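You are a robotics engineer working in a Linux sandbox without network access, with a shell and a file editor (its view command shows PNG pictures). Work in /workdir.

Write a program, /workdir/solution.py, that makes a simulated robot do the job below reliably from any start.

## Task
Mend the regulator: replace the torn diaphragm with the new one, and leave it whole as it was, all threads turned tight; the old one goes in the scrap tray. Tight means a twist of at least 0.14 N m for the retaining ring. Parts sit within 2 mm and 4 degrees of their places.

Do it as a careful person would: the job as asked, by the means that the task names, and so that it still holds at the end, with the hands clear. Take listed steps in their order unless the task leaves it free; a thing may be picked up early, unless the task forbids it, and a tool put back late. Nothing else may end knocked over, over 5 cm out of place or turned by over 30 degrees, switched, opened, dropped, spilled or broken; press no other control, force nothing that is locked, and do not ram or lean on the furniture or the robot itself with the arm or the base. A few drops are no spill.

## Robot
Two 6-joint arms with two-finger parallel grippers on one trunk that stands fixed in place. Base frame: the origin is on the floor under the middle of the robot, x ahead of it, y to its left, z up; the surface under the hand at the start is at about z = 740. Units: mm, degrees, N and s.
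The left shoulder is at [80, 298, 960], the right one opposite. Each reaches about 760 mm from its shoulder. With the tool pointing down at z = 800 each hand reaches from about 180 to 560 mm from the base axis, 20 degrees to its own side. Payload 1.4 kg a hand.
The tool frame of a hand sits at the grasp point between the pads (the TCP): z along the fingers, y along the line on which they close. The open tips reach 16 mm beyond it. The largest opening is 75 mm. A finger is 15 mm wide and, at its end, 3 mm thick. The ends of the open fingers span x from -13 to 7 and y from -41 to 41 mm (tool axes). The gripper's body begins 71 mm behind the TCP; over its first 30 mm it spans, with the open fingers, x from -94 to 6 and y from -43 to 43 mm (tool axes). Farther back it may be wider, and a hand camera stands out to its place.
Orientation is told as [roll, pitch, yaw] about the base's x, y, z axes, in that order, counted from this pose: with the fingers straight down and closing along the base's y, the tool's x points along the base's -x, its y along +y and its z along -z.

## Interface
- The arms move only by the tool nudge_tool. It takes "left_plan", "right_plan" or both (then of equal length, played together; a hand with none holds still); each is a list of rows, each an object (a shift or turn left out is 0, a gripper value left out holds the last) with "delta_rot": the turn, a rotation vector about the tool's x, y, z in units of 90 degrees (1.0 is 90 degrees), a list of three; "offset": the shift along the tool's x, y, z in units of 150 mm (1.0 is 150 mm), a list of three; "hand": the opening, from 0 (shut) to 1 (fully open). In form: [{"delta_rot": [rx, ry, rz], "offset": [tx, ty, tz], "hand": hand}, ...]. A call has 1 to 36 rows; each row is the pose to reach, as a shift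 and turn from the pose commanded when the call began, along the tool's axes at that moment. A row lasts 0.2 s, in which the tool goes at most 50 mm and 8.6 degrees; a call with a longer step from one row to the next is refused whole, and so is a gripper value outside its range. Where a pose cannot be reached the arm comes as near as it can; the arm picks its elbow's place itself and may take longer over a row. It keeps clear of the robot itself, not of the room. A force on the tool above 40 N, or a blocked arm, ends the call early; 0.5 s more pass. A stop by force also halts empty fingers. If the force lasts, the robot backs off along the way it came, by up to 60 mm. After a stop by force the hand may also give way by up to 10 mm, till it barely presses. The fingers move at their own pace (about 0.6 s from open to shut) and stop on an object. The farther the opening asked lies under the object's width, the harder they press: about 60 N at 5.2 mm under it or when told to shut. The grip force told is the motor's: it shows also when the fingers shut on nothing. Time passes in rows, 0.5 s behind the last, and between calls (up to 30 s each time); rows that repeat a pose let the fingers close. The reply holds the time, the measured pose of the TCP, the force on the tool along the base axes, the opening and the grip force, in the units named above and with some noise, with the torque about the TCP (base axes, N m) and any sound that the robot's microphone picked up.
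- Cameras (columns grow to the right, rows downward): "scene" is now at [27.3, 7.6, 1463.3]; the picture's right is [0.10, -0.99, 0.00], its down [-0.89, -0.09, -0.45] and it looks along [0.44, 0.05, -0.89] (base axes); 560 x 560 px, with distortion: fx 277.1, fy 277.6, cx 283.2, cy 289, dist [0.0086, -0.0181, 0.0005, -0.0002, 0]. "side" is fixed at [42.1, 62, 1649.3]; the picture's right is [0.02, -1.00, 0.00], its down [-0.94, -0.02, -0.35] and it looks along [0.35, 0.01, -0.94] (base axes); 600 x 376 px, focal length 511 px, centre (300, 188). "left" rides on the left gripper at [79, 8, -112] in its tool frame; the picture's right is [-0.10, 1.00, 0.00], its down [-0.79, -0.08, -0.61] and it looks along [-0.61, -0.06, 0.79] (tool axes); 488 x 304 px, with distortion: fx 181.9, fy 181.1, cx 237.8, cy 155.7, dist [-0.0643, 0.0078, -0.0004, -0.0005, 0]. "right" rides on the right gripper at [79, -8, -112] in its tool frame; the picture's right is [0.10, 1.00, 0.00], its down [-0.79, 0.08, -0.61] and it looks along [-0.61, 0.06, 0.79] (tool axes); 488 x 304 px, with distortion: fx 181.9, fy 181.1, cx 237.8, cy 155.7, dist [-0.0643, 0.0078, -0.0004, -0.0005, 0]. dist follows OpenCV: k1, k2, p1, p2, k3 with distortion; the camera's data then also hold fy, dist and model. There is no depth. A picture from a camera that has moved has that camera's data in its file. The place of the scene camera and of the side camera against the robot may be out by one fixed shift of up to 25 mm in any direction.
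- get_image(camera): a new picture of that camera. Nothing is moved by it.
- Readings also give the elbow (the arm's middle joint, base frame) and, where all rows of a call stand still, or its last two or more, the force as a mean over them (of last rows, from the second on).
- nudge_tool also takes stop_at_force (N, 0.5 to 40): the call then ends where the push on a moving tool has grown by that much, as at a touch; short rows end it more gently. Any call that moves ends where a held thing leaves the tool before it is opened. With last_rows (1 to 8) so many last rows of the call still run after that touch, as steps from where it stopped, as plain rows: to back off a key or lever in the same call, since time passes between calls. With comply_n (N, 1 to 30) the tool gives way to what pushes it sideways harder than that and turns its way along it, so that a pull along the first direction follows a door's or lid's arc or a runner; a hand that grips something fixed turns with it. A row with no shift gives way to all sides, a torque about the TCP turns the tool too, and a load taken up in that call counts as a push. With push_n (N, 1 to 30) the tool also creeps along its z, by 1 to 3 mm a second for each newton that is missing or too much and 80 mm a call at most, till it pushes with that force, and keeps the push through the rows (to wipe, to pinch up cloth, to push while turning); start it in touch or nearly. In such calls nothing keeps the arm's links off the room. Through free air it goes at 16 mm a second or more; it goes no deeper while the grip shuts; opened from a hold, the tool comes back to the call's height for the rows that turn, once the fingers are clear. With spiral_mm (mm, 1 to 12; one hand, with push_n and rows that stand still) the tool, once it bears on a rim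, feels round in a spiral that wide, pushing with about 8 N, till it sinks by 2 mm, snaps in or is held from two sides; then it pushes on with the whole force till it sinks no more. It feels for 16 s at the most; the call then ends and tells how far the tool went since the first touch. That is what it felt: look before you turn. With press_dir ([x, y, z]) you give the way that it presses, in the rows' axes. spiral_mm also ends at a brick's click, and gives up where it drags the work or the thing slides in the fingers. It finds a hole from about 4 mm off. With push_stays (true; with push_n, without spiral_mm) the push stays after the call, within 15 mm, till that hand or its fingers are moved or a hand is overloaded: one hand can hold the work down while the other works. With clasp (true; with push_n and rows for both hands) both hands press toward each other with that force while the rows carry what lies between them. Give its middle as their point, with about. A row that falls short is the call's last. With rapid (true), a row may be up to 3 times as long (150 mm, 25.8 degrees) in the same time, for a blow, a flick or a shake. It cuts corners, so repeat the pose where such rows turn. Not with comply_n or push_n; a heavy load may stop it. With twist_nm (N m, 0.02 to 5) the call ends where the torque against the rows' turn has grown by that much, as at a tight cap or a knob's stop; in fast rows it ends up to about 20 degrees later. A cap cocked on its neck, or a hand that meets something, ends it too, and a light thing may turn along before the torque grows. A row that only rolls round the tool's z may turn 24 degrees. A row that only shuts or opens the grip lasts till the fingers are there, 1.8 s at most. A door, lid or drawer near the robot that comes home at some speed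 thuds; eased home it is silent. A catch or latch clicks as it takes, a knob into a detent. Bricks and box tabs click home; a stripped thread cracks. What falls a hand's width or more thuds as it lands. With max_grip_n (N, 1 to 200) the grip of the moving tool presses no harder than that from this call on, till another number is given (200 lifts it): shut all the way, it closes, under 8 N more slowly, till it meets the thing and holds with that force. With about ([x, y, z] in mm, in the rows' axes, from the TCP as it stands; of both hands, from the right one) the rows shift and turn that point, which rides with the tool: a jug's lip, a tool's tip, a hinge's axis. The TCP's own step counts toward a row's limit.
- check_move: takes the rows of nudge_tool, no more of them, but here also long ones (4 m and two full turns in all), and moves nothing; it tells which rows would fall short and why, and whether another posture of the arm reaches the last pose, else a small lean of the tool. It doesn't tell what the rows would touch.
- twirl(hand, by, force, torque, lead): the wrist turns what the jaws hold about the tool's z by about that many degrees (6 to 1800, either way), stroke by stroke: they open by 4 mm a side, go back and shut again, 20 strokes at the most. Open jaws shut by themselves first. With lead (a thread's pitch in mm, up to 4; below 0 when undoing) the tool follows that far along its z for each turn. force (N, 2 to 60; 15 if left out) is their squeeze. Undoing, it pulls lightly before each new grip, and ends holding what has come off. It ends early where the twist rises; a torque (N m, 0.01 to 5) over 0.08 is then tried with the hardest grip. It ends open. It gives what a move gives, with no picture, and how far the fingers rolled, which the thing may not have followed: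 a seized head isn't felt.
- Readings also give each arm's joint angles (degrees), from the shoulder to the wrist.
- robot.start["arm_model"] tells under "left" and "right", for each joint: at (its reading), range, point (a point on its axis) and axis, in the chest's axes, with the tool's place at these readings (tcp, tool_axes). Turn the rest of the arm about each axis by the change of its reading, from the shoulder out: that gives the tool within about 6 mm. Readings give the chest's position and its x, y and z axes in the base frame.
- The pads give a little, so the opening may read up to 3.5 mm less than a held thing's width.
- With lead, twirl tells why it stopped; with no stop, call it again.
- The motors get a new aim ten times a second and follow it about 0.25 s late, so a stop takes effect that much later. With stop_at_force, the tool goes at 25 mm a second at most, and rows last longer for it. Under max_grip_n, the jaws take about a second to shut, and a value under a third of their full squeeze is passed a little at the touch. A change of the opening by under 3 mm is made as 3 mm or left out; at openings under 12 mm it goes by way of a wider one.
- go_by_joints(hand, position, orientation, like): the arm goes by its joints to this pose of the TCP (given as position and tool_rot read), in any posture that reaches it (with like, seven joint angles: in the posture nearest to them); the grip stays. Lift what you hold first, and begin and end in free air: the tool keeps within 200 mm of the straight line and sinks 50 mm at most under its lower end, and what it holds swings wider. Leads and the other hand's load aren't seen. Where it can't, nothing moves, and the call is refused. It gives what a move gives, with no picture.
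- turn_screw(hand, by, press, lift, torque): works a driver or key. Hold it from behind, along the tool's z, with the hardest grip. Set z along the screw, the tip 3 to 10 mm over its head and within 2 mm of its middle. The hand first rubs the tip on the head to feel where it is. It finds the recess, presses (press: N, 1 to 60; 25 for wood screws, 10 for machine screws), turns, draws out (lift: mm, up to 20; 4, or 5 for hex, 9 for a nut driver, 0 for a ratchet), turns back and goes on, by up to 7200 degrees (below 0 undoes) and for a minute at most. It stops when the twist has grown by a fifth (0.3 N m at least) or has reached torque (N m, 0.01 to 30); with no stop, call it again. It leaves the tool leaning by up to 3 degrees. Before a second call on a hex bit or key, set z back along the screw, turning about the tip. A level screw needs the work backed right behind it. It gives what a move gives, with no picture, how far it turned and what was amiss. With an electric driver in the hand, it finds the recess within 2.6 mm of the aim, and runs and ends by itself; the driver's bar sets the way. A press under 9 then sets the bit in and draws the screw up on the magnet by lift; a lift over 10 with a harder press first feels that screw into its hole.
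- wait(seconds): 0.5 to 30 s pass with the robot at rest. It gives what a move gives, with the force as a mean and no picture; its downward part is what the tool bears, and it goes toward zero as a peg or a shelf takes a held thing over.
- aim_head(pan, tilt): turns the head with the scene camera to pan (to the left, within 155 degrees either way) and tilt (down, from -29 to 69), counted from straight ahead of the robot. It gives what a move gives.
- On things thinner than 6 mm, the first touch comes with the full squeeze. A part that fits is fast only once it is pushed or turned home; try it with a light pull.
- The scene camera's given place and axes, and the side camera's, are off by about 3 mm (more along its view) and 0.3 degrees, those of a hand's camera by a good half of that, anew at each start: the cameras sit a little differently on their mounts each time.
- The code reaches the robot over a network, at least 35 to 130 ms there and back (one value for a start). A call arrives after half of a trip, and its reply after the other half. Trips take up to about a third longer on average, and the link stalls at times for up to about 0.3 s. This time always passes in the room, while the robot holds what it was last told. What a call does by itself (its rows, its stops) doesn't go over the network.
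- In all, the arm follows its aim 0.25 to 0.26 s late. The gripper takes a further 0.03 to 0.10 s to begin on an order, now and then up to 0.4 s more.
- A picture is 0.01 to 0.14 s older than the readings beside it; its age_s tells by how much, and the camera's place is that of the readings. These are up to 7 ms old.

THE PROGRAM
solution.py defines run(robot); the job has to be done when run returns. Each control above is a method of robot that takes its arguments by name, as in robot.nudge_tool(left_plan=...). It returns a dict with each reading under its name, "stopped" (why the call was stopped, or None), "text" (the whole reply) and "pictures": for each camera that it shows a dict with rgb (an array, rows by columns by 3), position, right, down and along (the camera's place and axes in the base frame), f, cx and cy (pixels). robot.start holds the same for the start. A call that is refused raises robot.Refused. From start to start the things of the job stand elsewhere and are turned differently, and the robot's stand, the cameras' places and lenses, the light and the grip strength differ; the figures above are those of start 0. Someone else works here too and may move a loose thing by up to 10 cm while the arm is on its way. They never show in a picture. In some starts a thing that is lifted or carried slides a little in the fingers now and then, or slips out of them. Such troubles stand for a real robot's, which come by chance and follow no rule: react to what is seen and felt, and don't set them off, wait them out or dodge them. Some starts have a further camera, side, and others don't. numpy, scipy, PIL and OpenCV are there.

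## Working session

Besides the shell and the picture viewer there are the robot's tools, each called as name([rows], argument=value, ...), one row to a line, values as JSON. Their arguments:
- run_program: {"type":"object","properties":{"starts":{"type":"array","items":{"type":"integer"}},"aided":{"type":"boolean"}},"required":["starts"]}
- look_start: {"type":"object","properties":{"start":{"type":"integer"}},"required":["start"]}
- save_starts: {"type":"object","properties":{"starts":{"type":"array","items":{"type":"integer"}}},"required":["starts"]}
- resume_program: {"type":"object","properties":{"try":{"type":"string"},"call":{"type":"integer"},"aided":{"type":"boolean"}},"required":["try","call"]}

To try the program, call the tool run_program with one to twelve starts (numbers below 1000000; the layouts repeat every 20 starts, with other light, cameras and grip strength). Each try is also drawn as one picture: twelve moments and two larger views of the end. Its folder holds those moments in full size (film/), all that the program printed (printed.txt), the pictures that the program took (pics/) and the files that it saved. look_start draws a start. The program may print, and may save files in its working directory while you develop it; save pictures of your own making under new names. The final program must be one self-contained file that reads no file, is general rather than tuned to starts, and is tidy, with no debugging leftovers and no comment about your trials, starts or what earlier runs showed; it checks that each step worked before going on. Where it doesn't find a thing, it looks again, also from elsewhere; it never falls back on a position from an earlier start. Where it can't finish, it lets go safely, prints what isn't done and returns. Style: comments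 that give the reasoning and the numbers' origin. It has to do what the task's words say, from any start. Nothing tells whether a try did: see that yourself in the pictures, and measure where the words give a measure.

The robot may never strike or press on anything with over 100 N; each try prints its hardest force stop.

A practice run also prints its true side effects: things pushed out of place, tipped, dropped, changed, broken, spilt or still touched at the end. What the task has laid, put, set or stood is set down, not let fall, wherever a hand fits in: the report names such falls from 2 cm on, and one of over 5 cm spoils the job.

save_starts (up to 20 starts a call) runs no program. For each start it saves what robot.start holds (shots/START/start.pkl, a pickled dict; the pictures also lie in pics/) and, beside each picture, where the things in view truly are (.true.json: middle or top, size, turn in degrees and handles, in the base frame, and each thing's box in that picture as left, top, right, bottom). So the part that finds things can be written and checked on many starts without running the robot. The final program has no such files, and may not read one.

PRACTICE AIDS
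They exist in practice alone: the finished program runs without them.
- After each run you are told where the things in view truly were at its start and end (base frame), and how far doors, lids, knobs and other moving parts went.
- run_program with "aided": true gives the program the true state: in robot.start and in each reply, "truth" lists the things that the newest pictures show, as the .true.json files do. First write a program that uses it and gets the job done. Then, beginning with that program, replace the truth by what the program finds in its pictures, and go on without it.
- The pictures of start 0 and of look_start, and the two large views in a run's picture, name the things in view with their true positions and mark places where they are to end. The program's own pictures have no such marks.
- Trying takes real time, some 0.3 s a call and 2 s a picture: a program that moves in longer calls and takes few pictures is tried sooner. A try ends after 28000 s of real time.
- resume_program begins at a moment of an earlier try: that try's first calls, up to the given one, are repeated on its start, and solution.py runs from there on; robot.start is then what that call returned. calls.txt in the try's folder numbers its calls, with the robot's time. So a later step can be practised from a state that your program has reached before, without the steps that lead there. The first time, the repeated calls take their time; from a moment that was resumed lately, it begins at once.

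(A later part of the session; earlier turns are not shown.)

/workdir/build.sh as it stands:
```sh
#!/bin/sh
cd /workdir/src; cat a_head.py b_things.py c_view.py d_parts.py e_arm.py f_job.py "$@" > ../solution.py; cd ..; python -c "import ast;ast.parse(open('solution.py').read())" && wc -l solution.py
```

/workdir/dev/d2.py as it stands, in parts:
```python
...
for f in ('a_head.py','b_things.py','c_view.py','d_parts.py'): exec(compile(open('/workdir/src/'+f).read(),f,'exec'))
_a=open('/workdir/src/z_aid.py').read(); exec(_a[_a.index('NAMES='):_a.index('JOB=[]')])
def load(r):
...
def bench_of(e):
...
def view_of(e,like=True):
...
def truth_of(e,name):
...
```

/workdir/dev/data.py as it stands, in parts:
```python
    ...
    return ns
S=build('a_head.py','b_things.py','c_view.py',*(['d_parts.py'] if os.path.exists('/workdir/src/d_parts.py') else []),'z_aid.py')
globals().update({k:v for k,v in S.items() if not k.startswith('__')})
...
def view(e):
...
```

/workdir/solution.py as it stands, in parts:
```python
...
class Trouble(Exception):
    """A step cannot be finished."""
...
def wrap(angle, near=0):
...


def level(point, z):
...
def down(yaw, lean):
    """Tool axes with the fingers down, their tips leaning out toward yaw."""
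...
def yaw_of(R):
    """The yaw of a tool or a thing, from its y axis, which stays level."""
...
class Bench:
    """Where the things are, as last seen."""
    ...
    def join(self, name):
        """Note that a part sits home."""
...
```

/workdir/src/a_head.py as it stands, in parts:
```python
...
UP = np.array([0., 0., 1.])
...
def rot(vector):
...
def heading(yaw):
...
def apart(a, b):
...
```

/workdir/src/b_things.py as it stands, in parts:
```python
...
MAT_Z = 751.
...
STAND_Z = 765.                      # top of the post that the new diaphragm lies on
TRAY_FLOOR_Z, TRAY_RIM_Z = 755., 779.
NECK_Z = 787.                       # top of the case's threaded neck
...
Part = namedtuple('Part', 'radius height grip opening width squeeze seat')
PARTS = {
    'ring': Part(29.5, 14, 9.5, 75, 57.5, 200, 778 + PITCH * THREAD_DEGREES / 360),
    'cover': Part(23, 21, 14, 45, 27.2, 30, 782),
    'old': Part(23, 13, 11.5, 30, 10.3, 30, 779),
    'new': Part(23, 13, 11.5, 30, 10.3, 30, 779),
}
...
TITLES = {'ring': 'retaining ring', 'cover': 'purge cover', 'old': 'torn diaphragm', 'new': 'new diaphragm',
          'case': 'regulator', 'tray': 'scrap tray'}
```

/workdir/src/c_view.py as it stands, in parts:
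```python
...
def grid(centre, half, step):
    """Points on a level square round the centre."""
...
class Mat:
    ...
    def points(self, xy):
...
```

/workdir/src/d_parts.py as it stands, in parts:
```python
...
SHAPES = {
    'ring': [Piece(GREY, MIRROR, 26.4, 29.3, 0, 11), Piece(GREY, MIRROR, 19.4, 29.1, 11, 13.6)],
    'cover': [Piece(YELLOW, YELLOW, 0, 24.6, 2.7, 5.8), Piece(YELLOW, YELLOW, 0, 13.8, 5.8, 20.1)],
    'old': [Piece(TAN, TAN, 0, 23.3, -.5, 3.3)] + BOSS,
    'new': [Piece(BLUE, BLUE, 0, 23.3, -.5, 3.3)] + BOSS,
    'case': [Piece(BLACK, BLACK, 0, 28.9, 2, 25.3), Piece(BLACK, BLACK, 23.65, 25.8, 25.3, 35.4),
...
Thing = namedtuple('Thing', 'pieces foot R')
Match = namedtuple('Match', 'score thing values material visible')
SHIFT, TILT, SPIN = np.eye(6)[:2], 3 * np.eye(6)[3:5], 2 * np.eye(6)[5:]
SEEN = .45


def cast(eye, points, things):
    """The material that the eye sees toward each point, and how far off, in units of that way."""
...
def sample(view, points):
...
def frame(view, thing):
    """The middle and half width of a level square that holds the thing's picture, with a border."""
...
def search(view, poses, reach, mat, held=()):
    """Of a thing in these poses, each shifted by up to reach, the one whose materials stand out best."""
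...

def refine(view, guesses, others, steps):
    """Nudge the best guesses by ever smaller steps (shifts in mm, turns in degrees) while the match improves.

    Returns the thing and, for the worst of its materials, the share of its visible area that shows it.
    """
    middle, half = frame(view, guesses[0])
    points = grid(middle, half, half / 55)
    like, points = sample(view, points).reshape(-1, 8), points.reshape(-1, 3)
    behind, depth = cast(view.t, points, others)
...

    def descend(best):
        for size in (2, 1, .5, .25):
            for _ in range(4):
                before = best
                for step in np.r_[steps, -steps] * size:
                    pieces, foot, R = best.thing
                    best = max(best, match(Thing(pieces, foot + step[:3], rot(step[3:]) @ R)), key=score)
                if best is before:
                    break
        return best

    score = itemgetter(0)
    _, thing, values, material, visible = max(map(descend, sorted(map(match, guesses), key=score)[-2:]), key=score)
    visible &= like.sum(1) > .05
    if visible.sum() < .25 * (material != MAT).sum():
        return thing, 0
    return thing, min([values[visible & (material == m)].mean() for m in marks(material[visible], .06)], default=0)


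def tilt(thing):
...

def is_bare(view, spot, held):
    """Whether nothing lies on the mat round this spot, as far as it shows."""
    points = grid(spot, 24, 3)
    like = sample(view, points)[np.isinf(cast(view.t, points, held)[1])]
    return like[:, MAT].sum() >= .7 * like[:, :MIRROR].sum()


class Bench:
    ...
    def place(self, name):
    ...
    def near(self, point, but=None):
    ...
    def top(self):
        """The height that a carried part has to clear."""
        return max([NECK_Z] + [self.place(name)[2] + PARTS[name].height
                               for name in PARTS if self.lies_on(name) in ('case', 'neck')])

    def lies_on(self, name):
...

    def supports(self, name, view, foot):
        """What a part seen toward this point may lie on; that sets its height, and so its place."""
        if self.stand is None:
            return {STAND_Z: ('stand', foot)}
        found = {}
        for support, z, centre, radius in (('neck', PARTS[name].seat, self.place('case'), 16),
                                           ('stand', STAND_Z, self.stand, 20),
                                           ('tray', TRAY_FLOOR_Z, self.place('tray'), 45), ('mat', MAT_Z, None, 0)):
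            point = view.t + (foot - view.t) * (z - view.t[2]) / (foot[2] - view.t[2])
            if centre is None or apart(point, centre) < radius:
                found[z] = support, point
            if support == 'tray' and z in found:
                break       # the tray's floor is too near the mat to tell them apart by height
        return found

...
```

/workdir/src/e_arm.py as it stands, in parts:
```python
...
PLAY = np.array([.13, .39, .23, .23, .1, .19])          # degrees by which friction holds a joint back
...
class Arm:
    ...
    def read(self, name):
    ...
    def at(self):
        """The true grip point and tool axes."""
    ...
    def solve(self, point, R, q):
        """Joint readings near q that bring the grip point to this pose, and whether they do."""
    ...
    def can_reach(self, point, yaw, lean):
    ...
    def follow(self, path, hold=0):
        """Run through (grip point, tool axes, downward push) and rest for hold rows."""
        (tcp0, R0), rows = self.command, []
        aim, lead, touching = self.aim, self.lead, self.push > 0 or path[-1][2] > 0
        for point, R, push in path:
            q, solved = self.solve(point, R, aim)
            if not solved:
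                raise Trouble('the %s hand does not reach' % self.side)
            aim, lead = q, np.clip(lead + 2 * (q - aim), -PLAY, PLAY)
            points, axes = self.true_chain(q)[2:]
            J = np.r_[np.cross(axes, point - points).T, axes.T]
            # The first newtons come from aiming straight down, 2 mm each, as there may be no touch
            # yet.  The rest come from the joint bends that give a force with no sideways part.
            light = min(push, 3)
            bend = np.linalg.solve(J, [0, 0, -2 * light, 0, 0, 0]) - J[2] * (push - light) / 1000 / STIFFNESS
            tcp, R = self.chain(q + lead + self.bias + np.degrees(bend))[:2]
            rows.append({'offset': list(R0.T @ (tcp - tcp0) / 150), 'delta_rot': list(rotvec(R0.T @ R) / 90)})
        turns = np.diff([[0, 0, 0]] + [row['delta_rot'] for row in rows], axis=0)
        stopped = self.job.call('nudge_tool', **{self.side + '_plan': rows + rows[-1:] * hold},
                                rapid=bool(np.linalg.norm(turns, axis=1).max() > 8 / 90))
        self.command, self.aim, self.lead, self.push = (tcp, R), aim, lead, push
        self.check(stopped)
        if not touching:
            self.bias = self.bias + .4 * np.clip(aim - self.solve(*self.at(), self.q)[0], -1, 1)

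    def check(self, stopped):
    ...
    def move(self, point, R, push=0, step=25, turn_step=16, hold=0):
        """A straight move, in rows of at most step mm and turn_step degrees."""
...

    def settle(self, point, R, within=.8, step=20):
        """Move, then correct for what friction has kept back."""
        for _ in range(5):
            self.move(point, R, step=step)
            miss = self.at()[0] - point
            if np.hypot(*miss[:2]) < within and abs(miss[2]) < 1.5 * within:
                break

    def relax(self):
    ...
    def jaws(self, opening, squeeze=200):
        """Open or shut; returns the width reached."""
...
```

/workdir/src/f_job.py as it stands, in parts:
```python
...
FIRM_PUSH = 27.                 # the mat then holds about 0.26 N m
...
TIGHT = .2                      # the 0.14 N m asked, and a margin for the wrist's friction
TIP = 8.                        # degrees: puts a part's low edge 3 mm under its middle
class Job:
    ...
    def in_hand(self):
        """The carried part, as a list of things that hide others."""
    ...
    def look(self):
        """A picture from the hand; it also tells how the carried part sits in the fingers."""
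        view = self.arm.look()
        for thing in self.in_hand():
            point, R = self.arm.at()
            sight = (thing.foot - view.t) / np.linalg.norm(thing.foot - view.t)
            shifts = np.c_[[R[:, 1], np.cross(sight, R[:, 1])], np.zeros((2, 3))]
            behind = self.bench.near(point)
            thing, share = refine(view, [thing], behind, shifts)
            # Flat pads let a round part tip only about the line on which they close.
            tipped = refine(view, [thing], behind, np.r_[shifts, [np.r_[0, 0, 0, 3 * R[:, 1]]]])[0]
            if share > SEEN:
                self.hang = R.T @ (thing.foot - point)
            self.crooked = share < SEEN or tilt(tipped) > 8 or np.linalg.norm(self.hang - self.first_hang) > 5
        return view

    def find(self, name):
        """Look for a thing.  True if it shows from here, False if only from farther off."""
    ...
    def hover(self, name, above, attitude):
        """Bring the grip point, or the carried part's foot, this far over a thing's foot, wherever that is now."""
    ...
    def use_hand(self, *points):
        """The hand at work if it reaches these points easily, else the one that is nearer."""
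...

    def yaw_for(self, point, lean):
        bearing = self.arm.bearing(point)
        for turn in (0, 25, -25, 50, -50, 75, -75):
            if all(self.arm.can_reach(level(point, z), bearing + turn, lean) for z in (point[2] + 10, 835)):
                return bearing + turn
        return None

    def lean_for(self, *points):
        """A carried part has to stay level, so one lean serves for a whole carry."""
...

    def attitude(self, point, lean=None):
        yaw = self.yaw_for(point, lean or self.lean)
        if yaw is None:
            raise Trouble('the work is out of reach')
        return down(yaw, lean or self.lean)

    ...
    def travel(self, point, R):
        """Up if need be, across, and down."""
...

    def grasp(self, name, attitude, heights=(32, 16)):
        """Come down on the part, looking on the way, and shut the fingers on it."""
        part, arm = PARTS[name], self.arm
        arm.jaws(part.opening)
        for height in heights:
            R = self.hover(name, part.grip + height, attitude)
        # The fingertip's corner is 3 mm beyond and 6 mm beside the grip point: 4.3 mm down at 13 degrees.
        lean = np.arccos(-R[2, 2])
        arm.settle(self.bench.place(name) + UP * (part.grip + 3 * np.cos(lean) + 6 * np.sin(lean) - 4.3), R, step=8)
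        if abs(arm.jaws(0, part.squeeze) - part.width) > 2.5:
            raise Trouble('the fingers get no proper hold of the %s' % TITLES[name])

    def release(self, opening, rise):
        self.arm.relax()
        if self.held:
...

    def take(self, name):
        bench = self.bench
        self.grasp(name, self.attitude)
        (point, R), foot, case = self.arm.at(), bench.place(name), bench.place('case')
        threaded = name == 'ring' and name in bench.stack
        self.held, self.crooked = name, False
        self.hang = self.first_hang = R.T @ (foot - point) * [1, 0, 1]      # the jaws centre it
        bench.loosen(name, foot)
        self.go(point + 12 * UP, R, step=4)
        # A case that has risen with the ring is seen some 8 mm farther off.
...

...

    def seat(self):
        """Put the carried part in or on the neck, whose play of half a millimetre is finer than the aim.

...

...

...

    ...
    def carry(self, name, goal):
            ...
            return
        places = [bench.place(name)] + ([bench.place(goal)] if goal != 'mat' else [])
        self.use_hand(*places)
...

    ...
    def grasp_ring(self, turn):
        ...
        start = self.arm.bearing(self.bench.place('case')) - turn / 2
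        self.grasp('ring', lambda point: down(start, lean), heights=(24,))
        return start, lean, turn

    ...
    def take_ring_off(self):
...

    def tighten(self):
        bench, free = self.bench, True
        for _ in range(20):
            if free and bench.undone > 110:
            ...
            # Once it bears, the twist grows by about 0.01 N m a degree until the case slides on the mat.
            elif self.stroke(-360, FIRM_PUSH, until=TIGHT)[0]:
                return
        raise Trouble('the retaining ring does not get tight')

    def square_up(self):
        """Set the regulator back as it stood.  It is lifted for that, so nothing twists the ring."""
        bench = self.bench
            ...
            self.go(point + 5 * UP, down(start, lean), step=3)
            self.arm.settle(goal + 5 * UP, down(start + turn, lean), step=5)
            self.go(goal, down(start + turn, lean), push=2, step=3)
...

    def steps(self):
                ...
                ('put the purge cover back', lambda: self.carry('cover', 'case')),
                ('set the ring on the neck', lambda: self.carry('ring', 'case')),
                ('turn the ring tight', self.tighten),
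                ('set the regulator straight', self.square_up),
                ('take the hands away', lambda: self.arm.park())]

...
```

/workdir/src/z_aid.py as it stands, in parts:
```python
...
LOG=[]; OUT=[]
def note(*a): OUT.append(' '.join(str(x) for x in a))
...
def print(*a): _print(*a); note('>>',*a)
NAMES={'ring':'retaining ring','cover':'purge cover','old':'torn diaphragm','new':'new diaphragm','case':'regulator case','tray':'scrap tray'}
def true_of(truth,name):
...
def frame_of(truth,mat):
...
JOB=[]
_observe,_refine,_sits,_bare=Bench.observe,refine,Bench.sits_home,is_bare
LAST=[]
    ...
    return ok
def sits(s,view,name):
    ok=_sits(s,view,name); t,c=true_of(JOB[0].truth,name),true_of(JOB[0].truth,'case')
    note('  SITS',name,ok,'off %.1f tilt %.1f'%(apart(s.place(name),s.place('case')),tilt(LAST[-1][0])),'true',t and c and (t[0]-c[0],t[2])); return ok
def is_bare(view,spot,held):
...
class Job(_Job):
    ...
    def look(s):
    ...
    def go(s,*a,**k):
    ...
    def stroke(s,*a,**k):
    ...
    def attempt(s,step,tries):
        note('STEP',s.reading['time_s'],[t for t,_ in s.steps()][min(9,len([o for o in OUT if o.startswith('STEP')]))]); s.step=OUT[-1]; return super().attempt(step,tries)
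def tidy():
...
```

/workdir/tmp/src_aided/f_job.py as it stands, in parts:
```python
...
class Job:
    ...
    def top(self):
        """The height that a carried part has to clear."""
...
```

```bash
cd /workdir; cp -r src tmp/src_before_askew; python - <<'E'
import re
def sub(fn,a,b,n=1):
    s=open(fn).read(); assert s.count(a)==n,(fn,a,s.count(a)); open(fn,'w').write(s.replace(a,b))
d='src/d_parts.py'
s=open(d).read()
a=s.index('def refine('); b=s.index('    def descend(best):')
s=s[:a]+'''def refine(views, guesses, others, steps):
    """Nudge the guesses by ever smaller steps (shifts in mm, turns in degrees) while the match improves.

    Returns the best and, for the worst of its materials, the share of its visible area that shows it.
    """
    frames = [frame(view, guesses[0]) for view in views]
    grids = [grid(middle, half, half / 55) for middle, half in frames]
    like = np.vstack([sample(view, points).reshape(-1, 8) for view, points in zip(views, grids)])

    def render(things):
        casts = [cast(view.t, points.reshape(-1, 3), things) for view, points in zip(views, grids)]
        return map(np.concatenate, zip(*casts))

    def match(thing):
        material, own = render([thing])
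        values = like[np.arange(len(like)), np.where(own < depth, material, behind)]
        return Match(values.sum(), thing, values, material, own < depth)

'''+s[b:]
s=s.replace('''    score = itemgetter(0)
    _, thing, values, material, visible = max(map(descend, sorted(map(match, guesses), key=score)[-2:]), key=score)
''','''    score, (behind, depth) = itemgetter(0), render(others)
    _, thing, values, material, visible = max((descend(match(guess)) for guess in guesses), key=score)
''')
s=s.replace("SHIFT, TILT, SPIN = np.eye(6)[:2], 3 * np.eye(6)[3:5], 2 * np.eye(6)[5:]\nSEEN = .45\n",
"""SHIFT, RISE, TILT, SPIN = np.eye(6)[:2], np.eye(6)[2:3], 3 * np.eye(6)[3:5], 2 * np.eye(6)[5:]
SEEN = .45                          # least share of a thing's area that has to show its colours
ASKEW_Z = (765., 778., 791.)        # a part that has caught on something is within 7 mm of one of these
""")
s=s.replace('''def is_bare(''','''def toward(view, point, z):
    """Where the line of sight through the point comes to this height."""
    return view.t + (point - view.t) * (z - view.t[2]) / (point[2] - view.t[2])


def is_bare(''')
a=s.index('    def supports(')
s=s[:a]+'''    def supports(self, view, foot):
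        """By height, what a part seen toward this point may lie on; its size in the picture then decides."""
        if self.stand is None:
            return {STAND_Z: 'stand'}
        found = dict.fromkeys(ASKEW_Z, 'askew')
        if apart(toward(view, foot, STAND_Z), self.stand) < 15:
            found[STAND_Z] = 'stand'
        # The tray's floor is too near the mat to tell them apart by height.
        in_tray = apart(toward(view, foot, TRAY_FLOOR_Z), self.place('tray')) < 45
        return {**found, **({TRAY_FLOOR_Z: 'tray'} if in_tray else {MAT_Z: 'mat'})}

    def observe(self, view, name, reach, held=()):
        """Look for a thing within reach of where it was; tells whether it is there."""
        name = 'case' if name in self.stack else name
        found = last = self.thing(name)
        for within in (reach, 10):              # the second time as seen from the right direction
            yaws = range(0, 360, 15) if name == 'case' else [0]
            found = search(view, [found._replace(R=rot(yaw * UP)) for yaw in yaws], within, self.mat, held)
        others = list(held) + self.near(found.foot, but=name)
        if name == 'case':
            found, share = refine([view], [found, last], others, np.r_[SHIFT, SPIN])
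            if share > SEEN and apart(found.foot, last.foot) > 30:
                self.home = None                # the hands shift it less: someone else has put it here
        elif name == 'tray':
            found, share = refine([view], [found], others, 2 * SHIFT)
        else:
            supports = self.supports(view, found.foot)
            guesses = [found._replace(foot=toward(view, found.foot, z)) for z in supports]
            found, share = refine([view], guesses, others, SHIFT)
            if share > SEEN:
                self.rests[name] = supports[round(found.foot[2])]
        if share > SEEN:
            self.things[name] = found
        return share > SEEN

    def sits_home(self, view, name, foot):
        """Whether a part seen toward this point lies in its seat: one on the rim is seen off centre and tilted."""
        thing = Thing(SHAPES[name], toward(view, foot, PARTS[name].seat), np.eye(3))
        if apart(thing.foot, self.place('case')) > 25 or not self.observe(view, 'case', 10):
            return False
        flat, share = refine([view], [thing], [self.thing('case')], SHIFT)
        tilted = refine([view], [flat], [self.thing('case')], np.r_[SHIFT, TILT])[0]
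        return share > SEEN and apart(flat.foot, self.place('case')) < 2.5 and tilt(tilted) < 12

    def triangulate(self, views, name):
        """Find the height and tilt of a part that lies askew; tells whether it is fit to be taken."""
        thing = self.things[name]
        guesses = [thing._replace(R=rot(30 * heading(yaw))) for yaw in (0, 90, 180, 270)]
        thing, share = refine(views, guesses, self.near(thing.foot, but=name), np.r_[SHIFT, RISE, TILT])
        self.things[name] = thing
        return share > SEEN and tilt(thing) < 60
'''
s=s.replace("for name in PARTS if self.lies_on(name) in ('case', 'neck')])","for name in PARTS if self.lies_on(name) in ('case', 'askew')])")
open(d,'w').write(s)

sub('src/e_arm.py','''        for _ in range(5):
            self.move(point, R, step=step)
            miss = self.at()[0] - point
            if np.hypot(*miss[:2]) < within and abs(miss[2]) < 1.5 * within:
                break
''','''        for _ in range(7):
            self.move(point, R, step=step)
            miss = self.at()[0] - point
            if np.hypot(*miss[:2]) < within and abs(miss[2]) < 1.5 * within:
                break
            self.lead = np.clip(self.lead + 3 * self.lag(), -PLAY, PLAY)
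''')
sub('src/e_arm.py','''self.bias + .4 * np.clip(aim - self.solve(*self.at(), self.q)[0], -1, 1)
''','''self.bias + .4 * np.clip(self.lag(), -1, 1)

    def lag(self):
        """How far each joint is short of its aim."""
        return self.aim - self.solve(*self.at(), self.q)[0]
''')
E
cat > tmp/sup.py <<'E'
import sys; sys.path.insert(0,'/workdir/dev')
from d2 import *
import collections
C=collections.Counter(); T=[]
for r in sys.argv[1:]:
  if not os.path.exists('runs/%s/log.pkl'%r): continue
  for e in load(r)[2:]:
    if e['cam']=='scene' or 'hand' not in e or e['held']: continue
    b=bench_of(e); v=None
    for n in b.rests:
        t=truth_of(e,n)
        if not t or apart(t[0],e['hand'][0])>40 or t[2]>90: continue
        v=v or view_of(e)
        b.rests={k:('askew' if x=='neck' else x) for k,x in b.rests.items()}
        t0=time.time(); ok=b.observe(v,n,110); T.append(time.time()-t0)
        key=(n,round(t[0][2]) if t[2]<2 else 'tilted',b.rests[n] if ok else 'missed',round(b.place(n)[2]) if ok else 0)
        if ok and b.rests[n]=='askew': key+=(bool(b.sits_home(v,n,b.place(n))),)
        if not C[key]: print(r,e['k'],key,t,b.place(n))
        C[key]+=1
for k in sorted(C,key=str): print(k,C[k])
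print(np.mean(T))
E
(python tmp/sup.py 021_start25 021_start28 022_start23 > tmp/o1.txt 2>&1 &  python tmp/sup.py 022_start30 023_start25 023_start32 > tmp/o2.txt 2>&1; wait); cat tmp/o1.txt tmp/o2.txt
```

```text
021_start25 24 ('ring', 751, 'mat', 751) (array([375.33,  45.06, 751.  ]), -14.0, 0) [374.84  45.06 751.  ]
021_start25 28 ('cover', 751, 'mat', 751) (array([369.3 , -48.94, 751.  ]), 72.0, 0) [369.54 -49.   751.  ]
021_start25 36 ('old', 755, 'tray', 755) (array([ 520.26, -171.99,  755.  ]), 66.0, 0) [ 520.37 -173.05  755.  ]
021_start25 37 ('new', 765, 'stand', 765) (array([433.36, 159.04, 765.  ]), -180.0, 0) [433.07 159.28 765.  ]
021_start25 41 ('new', 779, 'askew', 778, True) (array([481.32,  24.03, 779.  ]), 167.0, 0) [482.77  23.87 778.  ]
021_start25 47 ('cover', 782, 'askew', 791, True) (array([481.32,  25.03, 782.  ]), 88.0, 0) [477.04  29.03 791.  ]
021_start25 53 ('ring', 782, 'askew', 778, True) (array([482.32,  25.03, 782.  ]), -8.0, 0) [485.14  24.08 778.  ]
021_start28 41 ('new', 779, 'askew', 791, True) (array([392.1 , 112.81, 779.  ]), 161.0, 0) [385.42 117.95 791.  ]
022_start23 46 ('new', 751, 'mat', 751) (array([325.32, -57.15, 751.  ]), 151.0, 0) [324.55 -58.08 751.  ]
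022_start23 137 ('cover', 'tilted', 'askew', 791, False) (array([433.17,  42.02, 785.  ]), 9.0, 10) [432.78  43.19 791.  ]
022_start23 143 ('cover', 782, 'askew', 778, True) (array([426.16,  46.01, 782.  ]), -3.0, 0) [430.05  43.85 778.  ]
022_start23 171 ('cover', 'tilted', 'askew', 765, False) (array([463.22,   7.06, 745.  ]), -21.0, 39) [458.71  12.38 765.  ]
('cover', 'tilted', 'askew', 765, False) 4
('cover', 'tilted', 'askew', 791, False) 49
('cover', 751, 'mat', 751) 21
('cover', 782, 'askew', 778, True) 1
('cover', 782, 'askew', 791, True) 10
('new', 751, 'mat', 751) 27
('new', 765, 'stand', 765) 6
('new', 779, 'askew', 778, True) 22
('new', 779, 'askew', 791, True) 2
('old', 755, 'tray', 755) 3
('ring', 751, 'mat', 751) 7
('ring', 782, 'askew', 778, True) 4
0.09483492832917434
022_start30 24 ('ring', 751, 'mat', 751) (array([ 332.21, -127.78,  751.  ]), -70.0, 0) [ 332.18 -128.55  751.  ]
022_start30 28 ('cover', 751, 'mat', 751) (array([ 462.32, -101.28,  751.  ]), -8.0, 0) [ 462.76 -102.56  751.  ]
022_start30 32 ('old', 755, 'tray', 755) (array([ 429.87, -216.15,  755.  ]), -20.0, 0) [ 430.44 -216.6   755.  ]
022_start30 37 ('new', 765, 'stand', 765) (array([341.14, 112.19, 765.  ]), -180.0, 0) [340.37 113.08 765.  ]
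022_start30 41 ('new', 779, 'askew', 778, True) (array([395.61, -26.02, 779.  ]), 168.0, 0) [395.64 -26.99 778.  ]
022_start30 46 ('new', 751, 'mat', 751) (array([427.01,  77.86, 751.  ]), -179.0, 0) [427.15  77.61 751.  ]
022_start30 51 ('new', 'tilted', 'askew', 778, False) (array([395.61, -25.02, 773.  ]), 168.0, 21) [397.95 -27.4  778.  ]
022_start30 63 ('new', 779, 'askew', 791, True) (array([448.95,  62.77, 779.  ]), -165.0, 0) [444.31  66.8  791.  ]
022_start30 93 ('new', 'tilted', 'askew', 791, False) (array([446.98,  69.78, 767.  ]), -173.0, 31) [445.47  70.29 791.  ]
022_start30 141 ('cover', 'tilted', 'askew', 791, False) (array([429.42, 184.85, 787.  ]), 19.0, 10) [428.93 185.62 791.  ]
('cover', 'tilted', 'askew', 791, False) 37
('cover', 751, 'mat', 751) 3
('new', 'tilted', 'askew', 778, False) 4
('new', 'tilted', 'askew', 791, False) 4
('new', 751, 'mat', 751) 27
('new', 765, 'stand', 765) 2
('new', 779, 'askew', 778, True) 8
('new', 779, 'askew', 791, True) 8
('old', 755, 'tray', 755) 1
('ring', 751, 'mat', 751) 1
0.100439453125
```

```bash
cd /workdir; python - <<'E'
def sub(fn,a,b,n=1):
    s=open(fn).read(); assert s.count(a)==n,(fn,a,s.count(a)); open(fn,'w').write(s.replace(a,b))
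f='src/f_job.py'
sub(f,'refine(view, [thing]','refine([view], [thing]',2)
sub(f,'tilt(tipped) > 8 or','tilt(tipped) > 14 or')
sub(f,'''    def yaw_for(self, point, lean):
        bearing = self.arm.bearing(point)
        for turn in (0, 25, -25, 50, -50, 75, -75):
            if all(self.arm.can_reach(level(point, z), bearing + turn, lean) for z in (point[2] + 10, 835)):
                return bearing + turn
        return None
''','''    def yaw_for(self, point, lean, wish=0):
        """The yaw that the wrist can take there, nearest to a wished turn from straight."""
        bearing = self.arm.bearing(point)
        for turn in sorted(range(-90, 91, 15), key=lambda turn: abs(turn - wish)):
            if all(self.arm.can_reach(level(point, z), bearing + turn, lean) for z in (point[2] + 10, 835)):
                return bearing + turn
        return None
''')
sub(f,'''    def attitude(self, point, lean=None):
        yaw = self.yaw_for(point, lean or self.lean)
''','''    def attitude(self, point, lean=None, wish=0):
        yaw = self.yaw_for(point, lean or self.lean, wish)
''')
s=open(f).read()
a=s.index('    def grasp(self'); b=s.index('    def release(self')
s=s[:a]+'''    def approach(self, name):
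        """Bring the open fingers over a part; returns the tool's axes for taking it."""
        part, bench = PARTS[name], self.bench
        self.arm.jaws(part.opening)
        if bench.lies_on(name) != 'askew':
            for height in (32, 16):
                R = self.hover(name, part.grip + height, self.attitude)
        if bench.lies_on(name) != 'askew':
            return R
        foot, views = bench.place(name), []
        for wish in (-30, 30):
            self.travel(level(foot, 835), self.attitude(foot, wish=wish))
            views.append(self.look())
        if not bench.triangulate(views, name):
            raise Trouble('the %s lies so that it cannot be taken' % TITLES[name])
        # Closing along the line that it is tipped about, both pads meet it at one height.
        x, y, _ = bench.things[name].R[:, 2]
        R = self.attitude(foot, wish=wrap(2 * (np.degrees(np.arctan2(y, x)) - self.arm.bearing(foot))) / 2)
        self.travel(level(bench.place(name), 835), R)
        self.look()
        return R

    def grasp(self, name, R):
        """Come down on the part and shut the fingers on it."""
        part, bench = PARTS[name], self.bench
        axis = UP if name in bench.stack else bench.things[name].R[:, 2]
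        # The fingertip's corner is 3 mm beyond and 6 mm beside the grip point: 4.3 mm down at 13 degrees.
        lean = np.arccos(-R[2, 2])
        self.arm.settle(bench.place(name) + part.grip * axis + UP * (3 * np.cos(lean) + 6 * np.sin(lean) - 4.3), R, 8)
        if abs(self.arm.jaws(0, part.squeeze) - part.width) > 2.5:
            raise Trouble('the fingers get no proper hold of the %s' % TITLES[name])

'''+s[b:]
s=s.replace('''        self.grasp(name, self.attitude)
        (point, R), foot, case = self.arm.at(), bench.place(name), bench.place('case')
        threaded = name == 'ring' and name in bench.stack
''','''        self.grasp(name, self.approach(name))
        (point, R), foot, case = self.arm.at(), bench.place(name), bench.place('case')
        threaded = name == 'ring' and name in bench.stack
        rise = 25 if bench.lies_on(name) == 'askew' else 12
''').replace("self.go(point + 12 * UP, R, step=4)","self.go(point + rise * UP, R, step=4)")
a=s.index('    def seat(self'); b=s.index('        places = [bench.place(name)]')
s=s[:a]+'''    def slide_in(self, yaw):
        """Put the carried part in or on the neck, whose play of half a millimetre is finer than the aim.

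        Tipped, its low edge passes the rim some millimetres off.  Sliding then takes that
        edge to the neck's wall, which centres the part, and levelling it brings the rest home.
        """
        name, arm, centre = self.held, self.arm, self.bench.place('case')
        tip = TIP if self.lean < 25 and arm.can_reach(level(centre, 795), yaw, self.lean + TIP) else -TIP
        # More lean lowers the edge toward the robot.  The ring's edge passes outside the neck.
        way = heading(yaw) * np.sign(tip) * (1 if name == 'ring' else -1)

        def pose(along, z, tip):
            R = down(yaw, self.lean + tip)
            return level(centre + along * way, z) - R @ self.hang, R

        # Centred and level at first, so that the cover's hole passes over the diaphragm's boss.
        arm.settle(*pose(0, NECK_Z + 8, 0), 8)
        self.go(*pose(0, NECK_Z + 2, 0), step=3)
        self.go(*pose(-4, NECK_Z + 2, 0), step=2)
        self.go(*pose(-4, NECK_Z, tip), push=1, turn_step=2)
        self.go(*pose(4.5, NECK_Z, tip), push=1, step=1.5)
        self.go(*pose(3, NECK_Z - 3, 0), push=1, turn_step=2)
        self.go(*pose(2, PARTS[name].seat, 0), push=3, step=1, hold=2)

    def seat(self):
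        """Slide the carried part in, and let go only when it is felt or seen to be down."""
        name, arm, bench = self.held, self.arm, self.bench
        for _ in range(3):
            for above in (20, 5):
                R = self.hover('case', bench.top() + above - MAT_Z, self.attitude)
            if self.crooked:
                raise Trouble('the %s has shifted in the fingers' % TITLES[name])
            self.slide_in(yaw_of(R))
            # On the rim it stays 5 mm higher or more.
            foot = self.in_hand()[0].foot
            if foot[2] < PARTS[name].seat + 3.5 or bench.sits_home(arm.look(), name, foot):
                return self.release(PARTS[name].opening, 32)
            self.go(level(foot, bench.top() + 5) - R @ self.hang, R, step=4)
        raise Trouble('the %s does not go in' % TITLES[name])

    def check(self, name):
        """See where a part has come to lie."""
        bench = self.bench
        if not self.find(name):
            self.use_hand(bench.place(name))
            self.hover(name, 835 - bench.place(name)[2], lambda point: self.attitude(point, self.lean_for(point)))
        if bench.lies_on(name) == 'askew' and bench.sits_home(self.look(), name, bench.place(name)):
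            bench.join(name)

    def carry(self, name, goal):
        """Bring a part to the mat, the tray or the case, and see that it got there."""
        bench = self.bench
        if bench.lies_on(name) in (None, 'askew'):
            self.check(name)
        if bench.lies_on(name) == 'askew' and goal == 'case':
            self.carry(name, 'mat')         # that sets it level again
        if bench.lies_on(name) == goal:
            return
'''+s[b:]
s=s.replace('''        self.grasp('ring', lambda point: down(start, lean), heights=(24,))
''','''        self.arm.jaws(PARTS['ring'].opening)
        self.grasp('ring', self.hover('ring', PARTS['ring'].grip + 24, lambda point: down(start, lean)))
''')
s=s.replace("self.arm.settle(goal + 5 * UP, down(start + turn, lean), step=5)","self.arm.settle(goal + 5 * UP, down(start + turn, lean), 5)")
s=s.replace('''    def tighten(self):
        bench, free = self.bench, True
''','''    def put_ring_on(self):
        bench, free = self.bench, True
        self.carry('ring', 'case')
''').replace('''            elif self.stroke(-360, FIRM_PUSH, until=TIGHT)[0]:
                return
''','''            elif self.stroke(-360, FIRM_PUSH, until=TIGHT)[0]:
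                if bench.undone < 270:
                    return
                self.take_ring_off()
                raise Trouble('the retaining ring has jammed before the end of its thread')
''').replace('''                ('set the ring on the neck', lambda: self.carry('ring', 'case')),
                ('turn the ring tight', self.tighten),
''','''                ('screw the retaining ring on tight', self.put_ring_on),
''')
open(f,'w').write(s)
sub('src/e_arm.py','''    def settle(self, point, R, within=.8, step=20):
        """Move, then correct for what friction has kept back."""''','''    def settle(self, point, R, step):
        """Move, then correct for what friction has kept back."""''')
sub('src/e_arm.py','np.hypot(*miss[:2]) < within and abs(miss[2]) < 1.5 * within','np.hypot(*miss[:2]) < .8 and abs(miss[2]) < 1.2')
sub('src/b_things.py',"Part(29.5, 14, 9.5,","Part(29.5, 14, 10.3,")
z='src/z_aid.py'
sub(z,'''def sits(s,view,name):
    ok=_sits(s,view,name); t,c=true_of(JOB[0].truth,name),true_of(JOB[0].truth,'case')
    note('  SITS',name,ok,'off %.1f tilt %.1f'%(apart(s.place(name),s.place('case')),tilt(LAST[-1][0])),''','''def tri(s,views,name):
    ok=_tri(s,views,name); th=s.things[name]; j=JOB[0]; f=frame_of(j.truth,s.mat); t=[x for x in j.truth or [] if x['name']==NAMES[name]]
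    note('  TRI',name,ok,'share %.2f'%LAST[-1][1],th.foot,'tilt %.0f'%tilt(th),th.R[:,2]*10,t and f and 'true tilt %d mid err %s'%(t[0]['tilt'],th.foot+PARTS[name].height/2*th.R[:,2]-f(np.array(t[0]['centre']))),'#%d'%(len(LOG)-1)); return ok
_tri=Bench.triangulate; Bench.triangulate=tri
def sits(s,view,name,foot):
    ok=_sits(s,view,name,foot); t,c=true_of(JOB[0].truth,name),true_of(JOB[0].truth,'case')
    note('  SITS',name,ok,'off %.1f tilt %.1f'%(apart(LAST[-2][0].foot,s.place('case')),tilt(LAST[-1][0])),''')
sub(z,"[min(9,len(","[min(8,len(")
E
cat > src/z_seat.py <<'E'


_Job2=Job
class Job(_Job2):
    inject=None
    def slide_in(s,yaw):
        hang=s.hang; R=down(yaw,s.lean); h=heading(yaw); name=s.held
        if s.inject is not None:
            d=s.inject[0]*h+s.inject[1]*np.cross(UP,h)+s.inject[2]*UP
            f=frame_of(s.truth,s.bench.mat); t,c=true_of(s.truth,s.held),true_of(s.truth,'case')
            own=f and t and c and (f(t[0])-s.in_hand()[0].foot)-(f(c[0])-s.bench.place('case'))
            s.hang=s.hang-R.T@d; s.total=None if own is None else np.array([(own+d)@h,(own+d)@np.cross(UP,h),(own+d)[2]])
        try: super().slide_in(yaw)
        finally: s.hang=hang
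        note('SLIDE',name,'inj',s.inject,'total',s.inject is not None and s.total,'high %.1f'%(s.in_hand()[0].foot[2]-PARTS[name].seat)); s.inject=None
    def trials(s,name,n):
        rng=np.random.default_rng(int(abs(s.bench.stand[1])*100)+len(name))
        for k in range(n):
            s.inject=rng.normal(0,1,3)*[2.2,1.8,1.2]; s.total=None
            ok=s.attempt(lambda: s.carry(name,'case'),1)
            t,c=true_of(s.truth,name),true_of(s.truth,'case')
            note('TRIAL',name,'ok',ok,'true',t and c and (t[0]-c[0],t[2]),'#%d'%(len(LOG)-1)); s.inject=None
            if not ok: s.attempt(s.recover,2)
            if not s.attempt(lambda: s.carry(name,'mat'),3): raise SystemError
    def steps(s):
        st=super().steps()
        return st[:4]+[('t',lambda: s.trials('new',6)),st[4],('t',lambda: s.trials('cover',9)),st[5],('t',lambda: s.trials('ring',7))]+st[6:]
E
./build.sh z_aid.py z_seat.py; python -m pyflakes solution.py 2>&1 | head
```

```text
1352 solution.py
python3.13: No module named pyflakes
```

run_program(starts=[32,27], aided=true)

```text
start 32: the program ran to its end; ended at 1054 s after 999 calls; force stops 0; side effects: ss case was pushed out of place; ss ring is still touched; picture: runs/024_start32/film.png
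truly, at the start (base frame, mm): new diaphragm middle [275.0, 155.0, 771.0], turned 90.0 degrees; purge cover middle [330.0, 20.0, 792.0], turned -90.0 degrees; retaining ring middle [330.0, 20.0, 785.0], turned -90.0 degrees; scrap top [360.0, -175.0, 755.0], turned -90.0 degrees; regulator case middle [313.0, 18.0, 769.0], turned -90.0 degrees; scrap tray middle [360.0, -175.0, 765.0], turned -90.0 degrees; regulator job board middle [305.0, 20.0, 752.0], turned -90.0 degrees; regulator leaflet middle [600.0, 11.0, 873.0], turned -92.0 degrees
truly, at the end (base frame, mm): new diaphragm middle [319.0, -61.0, 807.0], turned 104.0 degrees; purge cover middle [319.0, -61.0, 814.0], turned -90.0 degrees; retaining ring middle [319.0, -61.0, 810.0], turned -164.0 degrees; torn diaphragm middle [362.0, -180.0, 761.0], turned -110.0 degrees; scrap top [360.0, -175.0, 755.0], turned -90.0 degrees; regulator case middle [306.0, -72.0, 791.0], turned -60.0 degrees; regulator job board middle [305.0, 20.0, 752.0], turned -90.0 degrees; scrap tray middle [360.0, -175.0, 765.0], turned -90.0 degrees; blue hose middle [452.0, -405.0, 744.0]; regulator leaflet middle [600.0, 11.0, 873.0], turned -92.0 degrees; red hose middle [452.0, -523.0, 744.0]; blue hose plug middle [557.0, -373.0, 747.0], turned -90.0 degrees; blue hose plug middle [557.0, -437.0, 747.0], turned -90.0 degrees; red hose plug middle [557.0, -491.0, 747.0], turned -90.0 degrees; red hose plug middle [557.0, -555.0, 747.0], turned -90.0 degrees; green hose plug middle [557.0, -609.0, 747.0], turned -90.0 degrees
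Trouble: the new diaphragm has shifted in the fingers.
Trouble: the new diaphragm has shifted in the fingers.
Trouble: the new diaphragm has shifted in the fingers.
Trouble: the new diaphragm has shifted in the fingers.
Trouble: the new diaphragm has shifted in the fingers.
Trouble: there is no free place on the mat.
Trouble: there is no free place on the mat.
Trouble: there is no free place on the mat.
Traceback (most recent call last):
  File "solution.py", line 1323, in run
    try: _run(robot)
         ~~~~^^^^^^^
  File "solution.py", line 1236, in run
    if not job.attempt(step, 7):
           ~~~~~~~~~~~^^^^^^^^^
  File "solution.py", line 1311, in attempt
    note('STEP',s.reading['time_s'],[t for t,_ in s.steps()][min(8,len([o for o in OUT if o.startswith('STEP')]))]); s.step=OUT[-1]; return super().attempt(step,tries)
                                                                                                                                            ~~~~~~~~~~~~~~~^^^^^^^^^^^^
  File "solution.py", line 1225, in attempt
    step()
    ~~~~^^
  File "solution.py", line 1352, in <lambda>
    return st[:4]+[('t',lambda: s.trials('new',6)),st[4],('t',lambda: s.trials('cover',9)),st[5],('t',lambda: s.trials('ring',7))]+st[6:]
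                                                                                                              ~~~~~~~~^^^^^^^^^^
  File "solution.py", line 1349, in trials
    if not s.attempt(lambda: s.carry(name,'mat'),3): raise SystemError
                                                     ^^^^^^^^^^^^^^^^^
SystemError

start 27: the program ran to its end; ended at 1077 s after 1025 calls; force stops 0; side effects: ss case was pushed out of place; ss ring is still touched; picture: runs/024_start27/film.png
truly, at the start (base frame, mm): new diaphragm middle [275.0, 105.0, 771.0], turned 90.0 degrees; purge cover middle [330.0, -30.0, 792.0], turned -90.0 degrees; retaining ring middle [330.0, -30.0, 785.0], turned -90.0 degrees; scrap top [360.0, -225.0, 755.0], turned -90.0 degrees; scrap tray middle [360.0, -225.0, 765.0], turned -90.0 degrees; regulator case middle [313.0, -32.0, 769.0], turned -90.0 degrees; regulator job board middle [305.0, -30.0, 752.0], turned -90.0 degrees; regulator leaflet middle [621.0, -66.0, 873.0], turned -84.0 degrees; blue hose middle [452.0, -455.0, 744.0]; blue hose plug middle [557.0, -423.0, 747.0], turned -90.0 degrees
truly, at the end (base frame, mm): new diaphragm middle [308.0, -138.0, 809.0], turned 55.0 degrees; purge cover middle [308.0, -138.0, 816.0], turned -90.0 degrees; retaining ring middle [308.0, -138.0, 812.0], turned -151.0 degrees; torn diaphragm middle [363.0, -228.0, 761.0], turned -114.0 degrees; scrap top [360.0, -225.0, 755.0], turned -90.0 degrees; regulator case middle [291.0, -133.0, 793.0], turned -115.0 degrees; scrap tray middle [360.0, -225.0, 765.0], turned -90.0 degrees; regulator job board middle [305.0, -30.0, 752.0], turned -90.0 degrees; regulator leaflet middle [621.0, -66.0, 873.0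], turned -84.0 degrees; blue hose middle [452.0, -455.0, 744.0]; blue hose plug middle [557.0, -423.0, 747.0], turned -90.0 degrees; blue hose plug middle [557.0, -487.0, 747.0], turned -90.0 degrees
Trouble: the purge cover does not lie as it should.
Trouble: there is no free place on the mat.
Trouble: there is no free place on the mat.
Trouble: there is no free place on the mat.
Traceback (most recent call last):
  File "solution.py", line 1323, in run
    try: _run(robot)
         ~~~~^^^^^^^
  File "solution.py", line 1236, in run
    if not job.attempt(step, 7):
           ~~~~~~~~~~~^^^^^^^^^
  File "solution.py", line 1311, in attempt
    note('STEP',s.reading['time_s'],[t for t,_ in s.steps()][min(8,len([o for o in OUT if o.startswith('STEP')]))]); s.step=OUT[-1]; return super().attempt(step,tries)
                                                                                                                                            ~~~~~~~~~~~~~~~^^^^^^^^^^^^
  File "solution.py", line 1225, in attempt
    step()
    ~~~~^^
  File "solution.py", line 1352, in <lambda>
    return st[:4]+[('t',lambda: s.trials('new',6)),st[4],('t',lambda: s.trials('cover',9)),st[5],('t',lambda: s.trials('ring',7))]+st[6:]
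                                                                                                              ~~~~~~~~^^^^^^^^^^
  File "solution.py", line 1349, in trials
    if not s.attempt(lambda: s.carry(name,'mat'),3): raise SystemError
                                                     ^^^^^^^^^^^^^^^^^
SystemError
```

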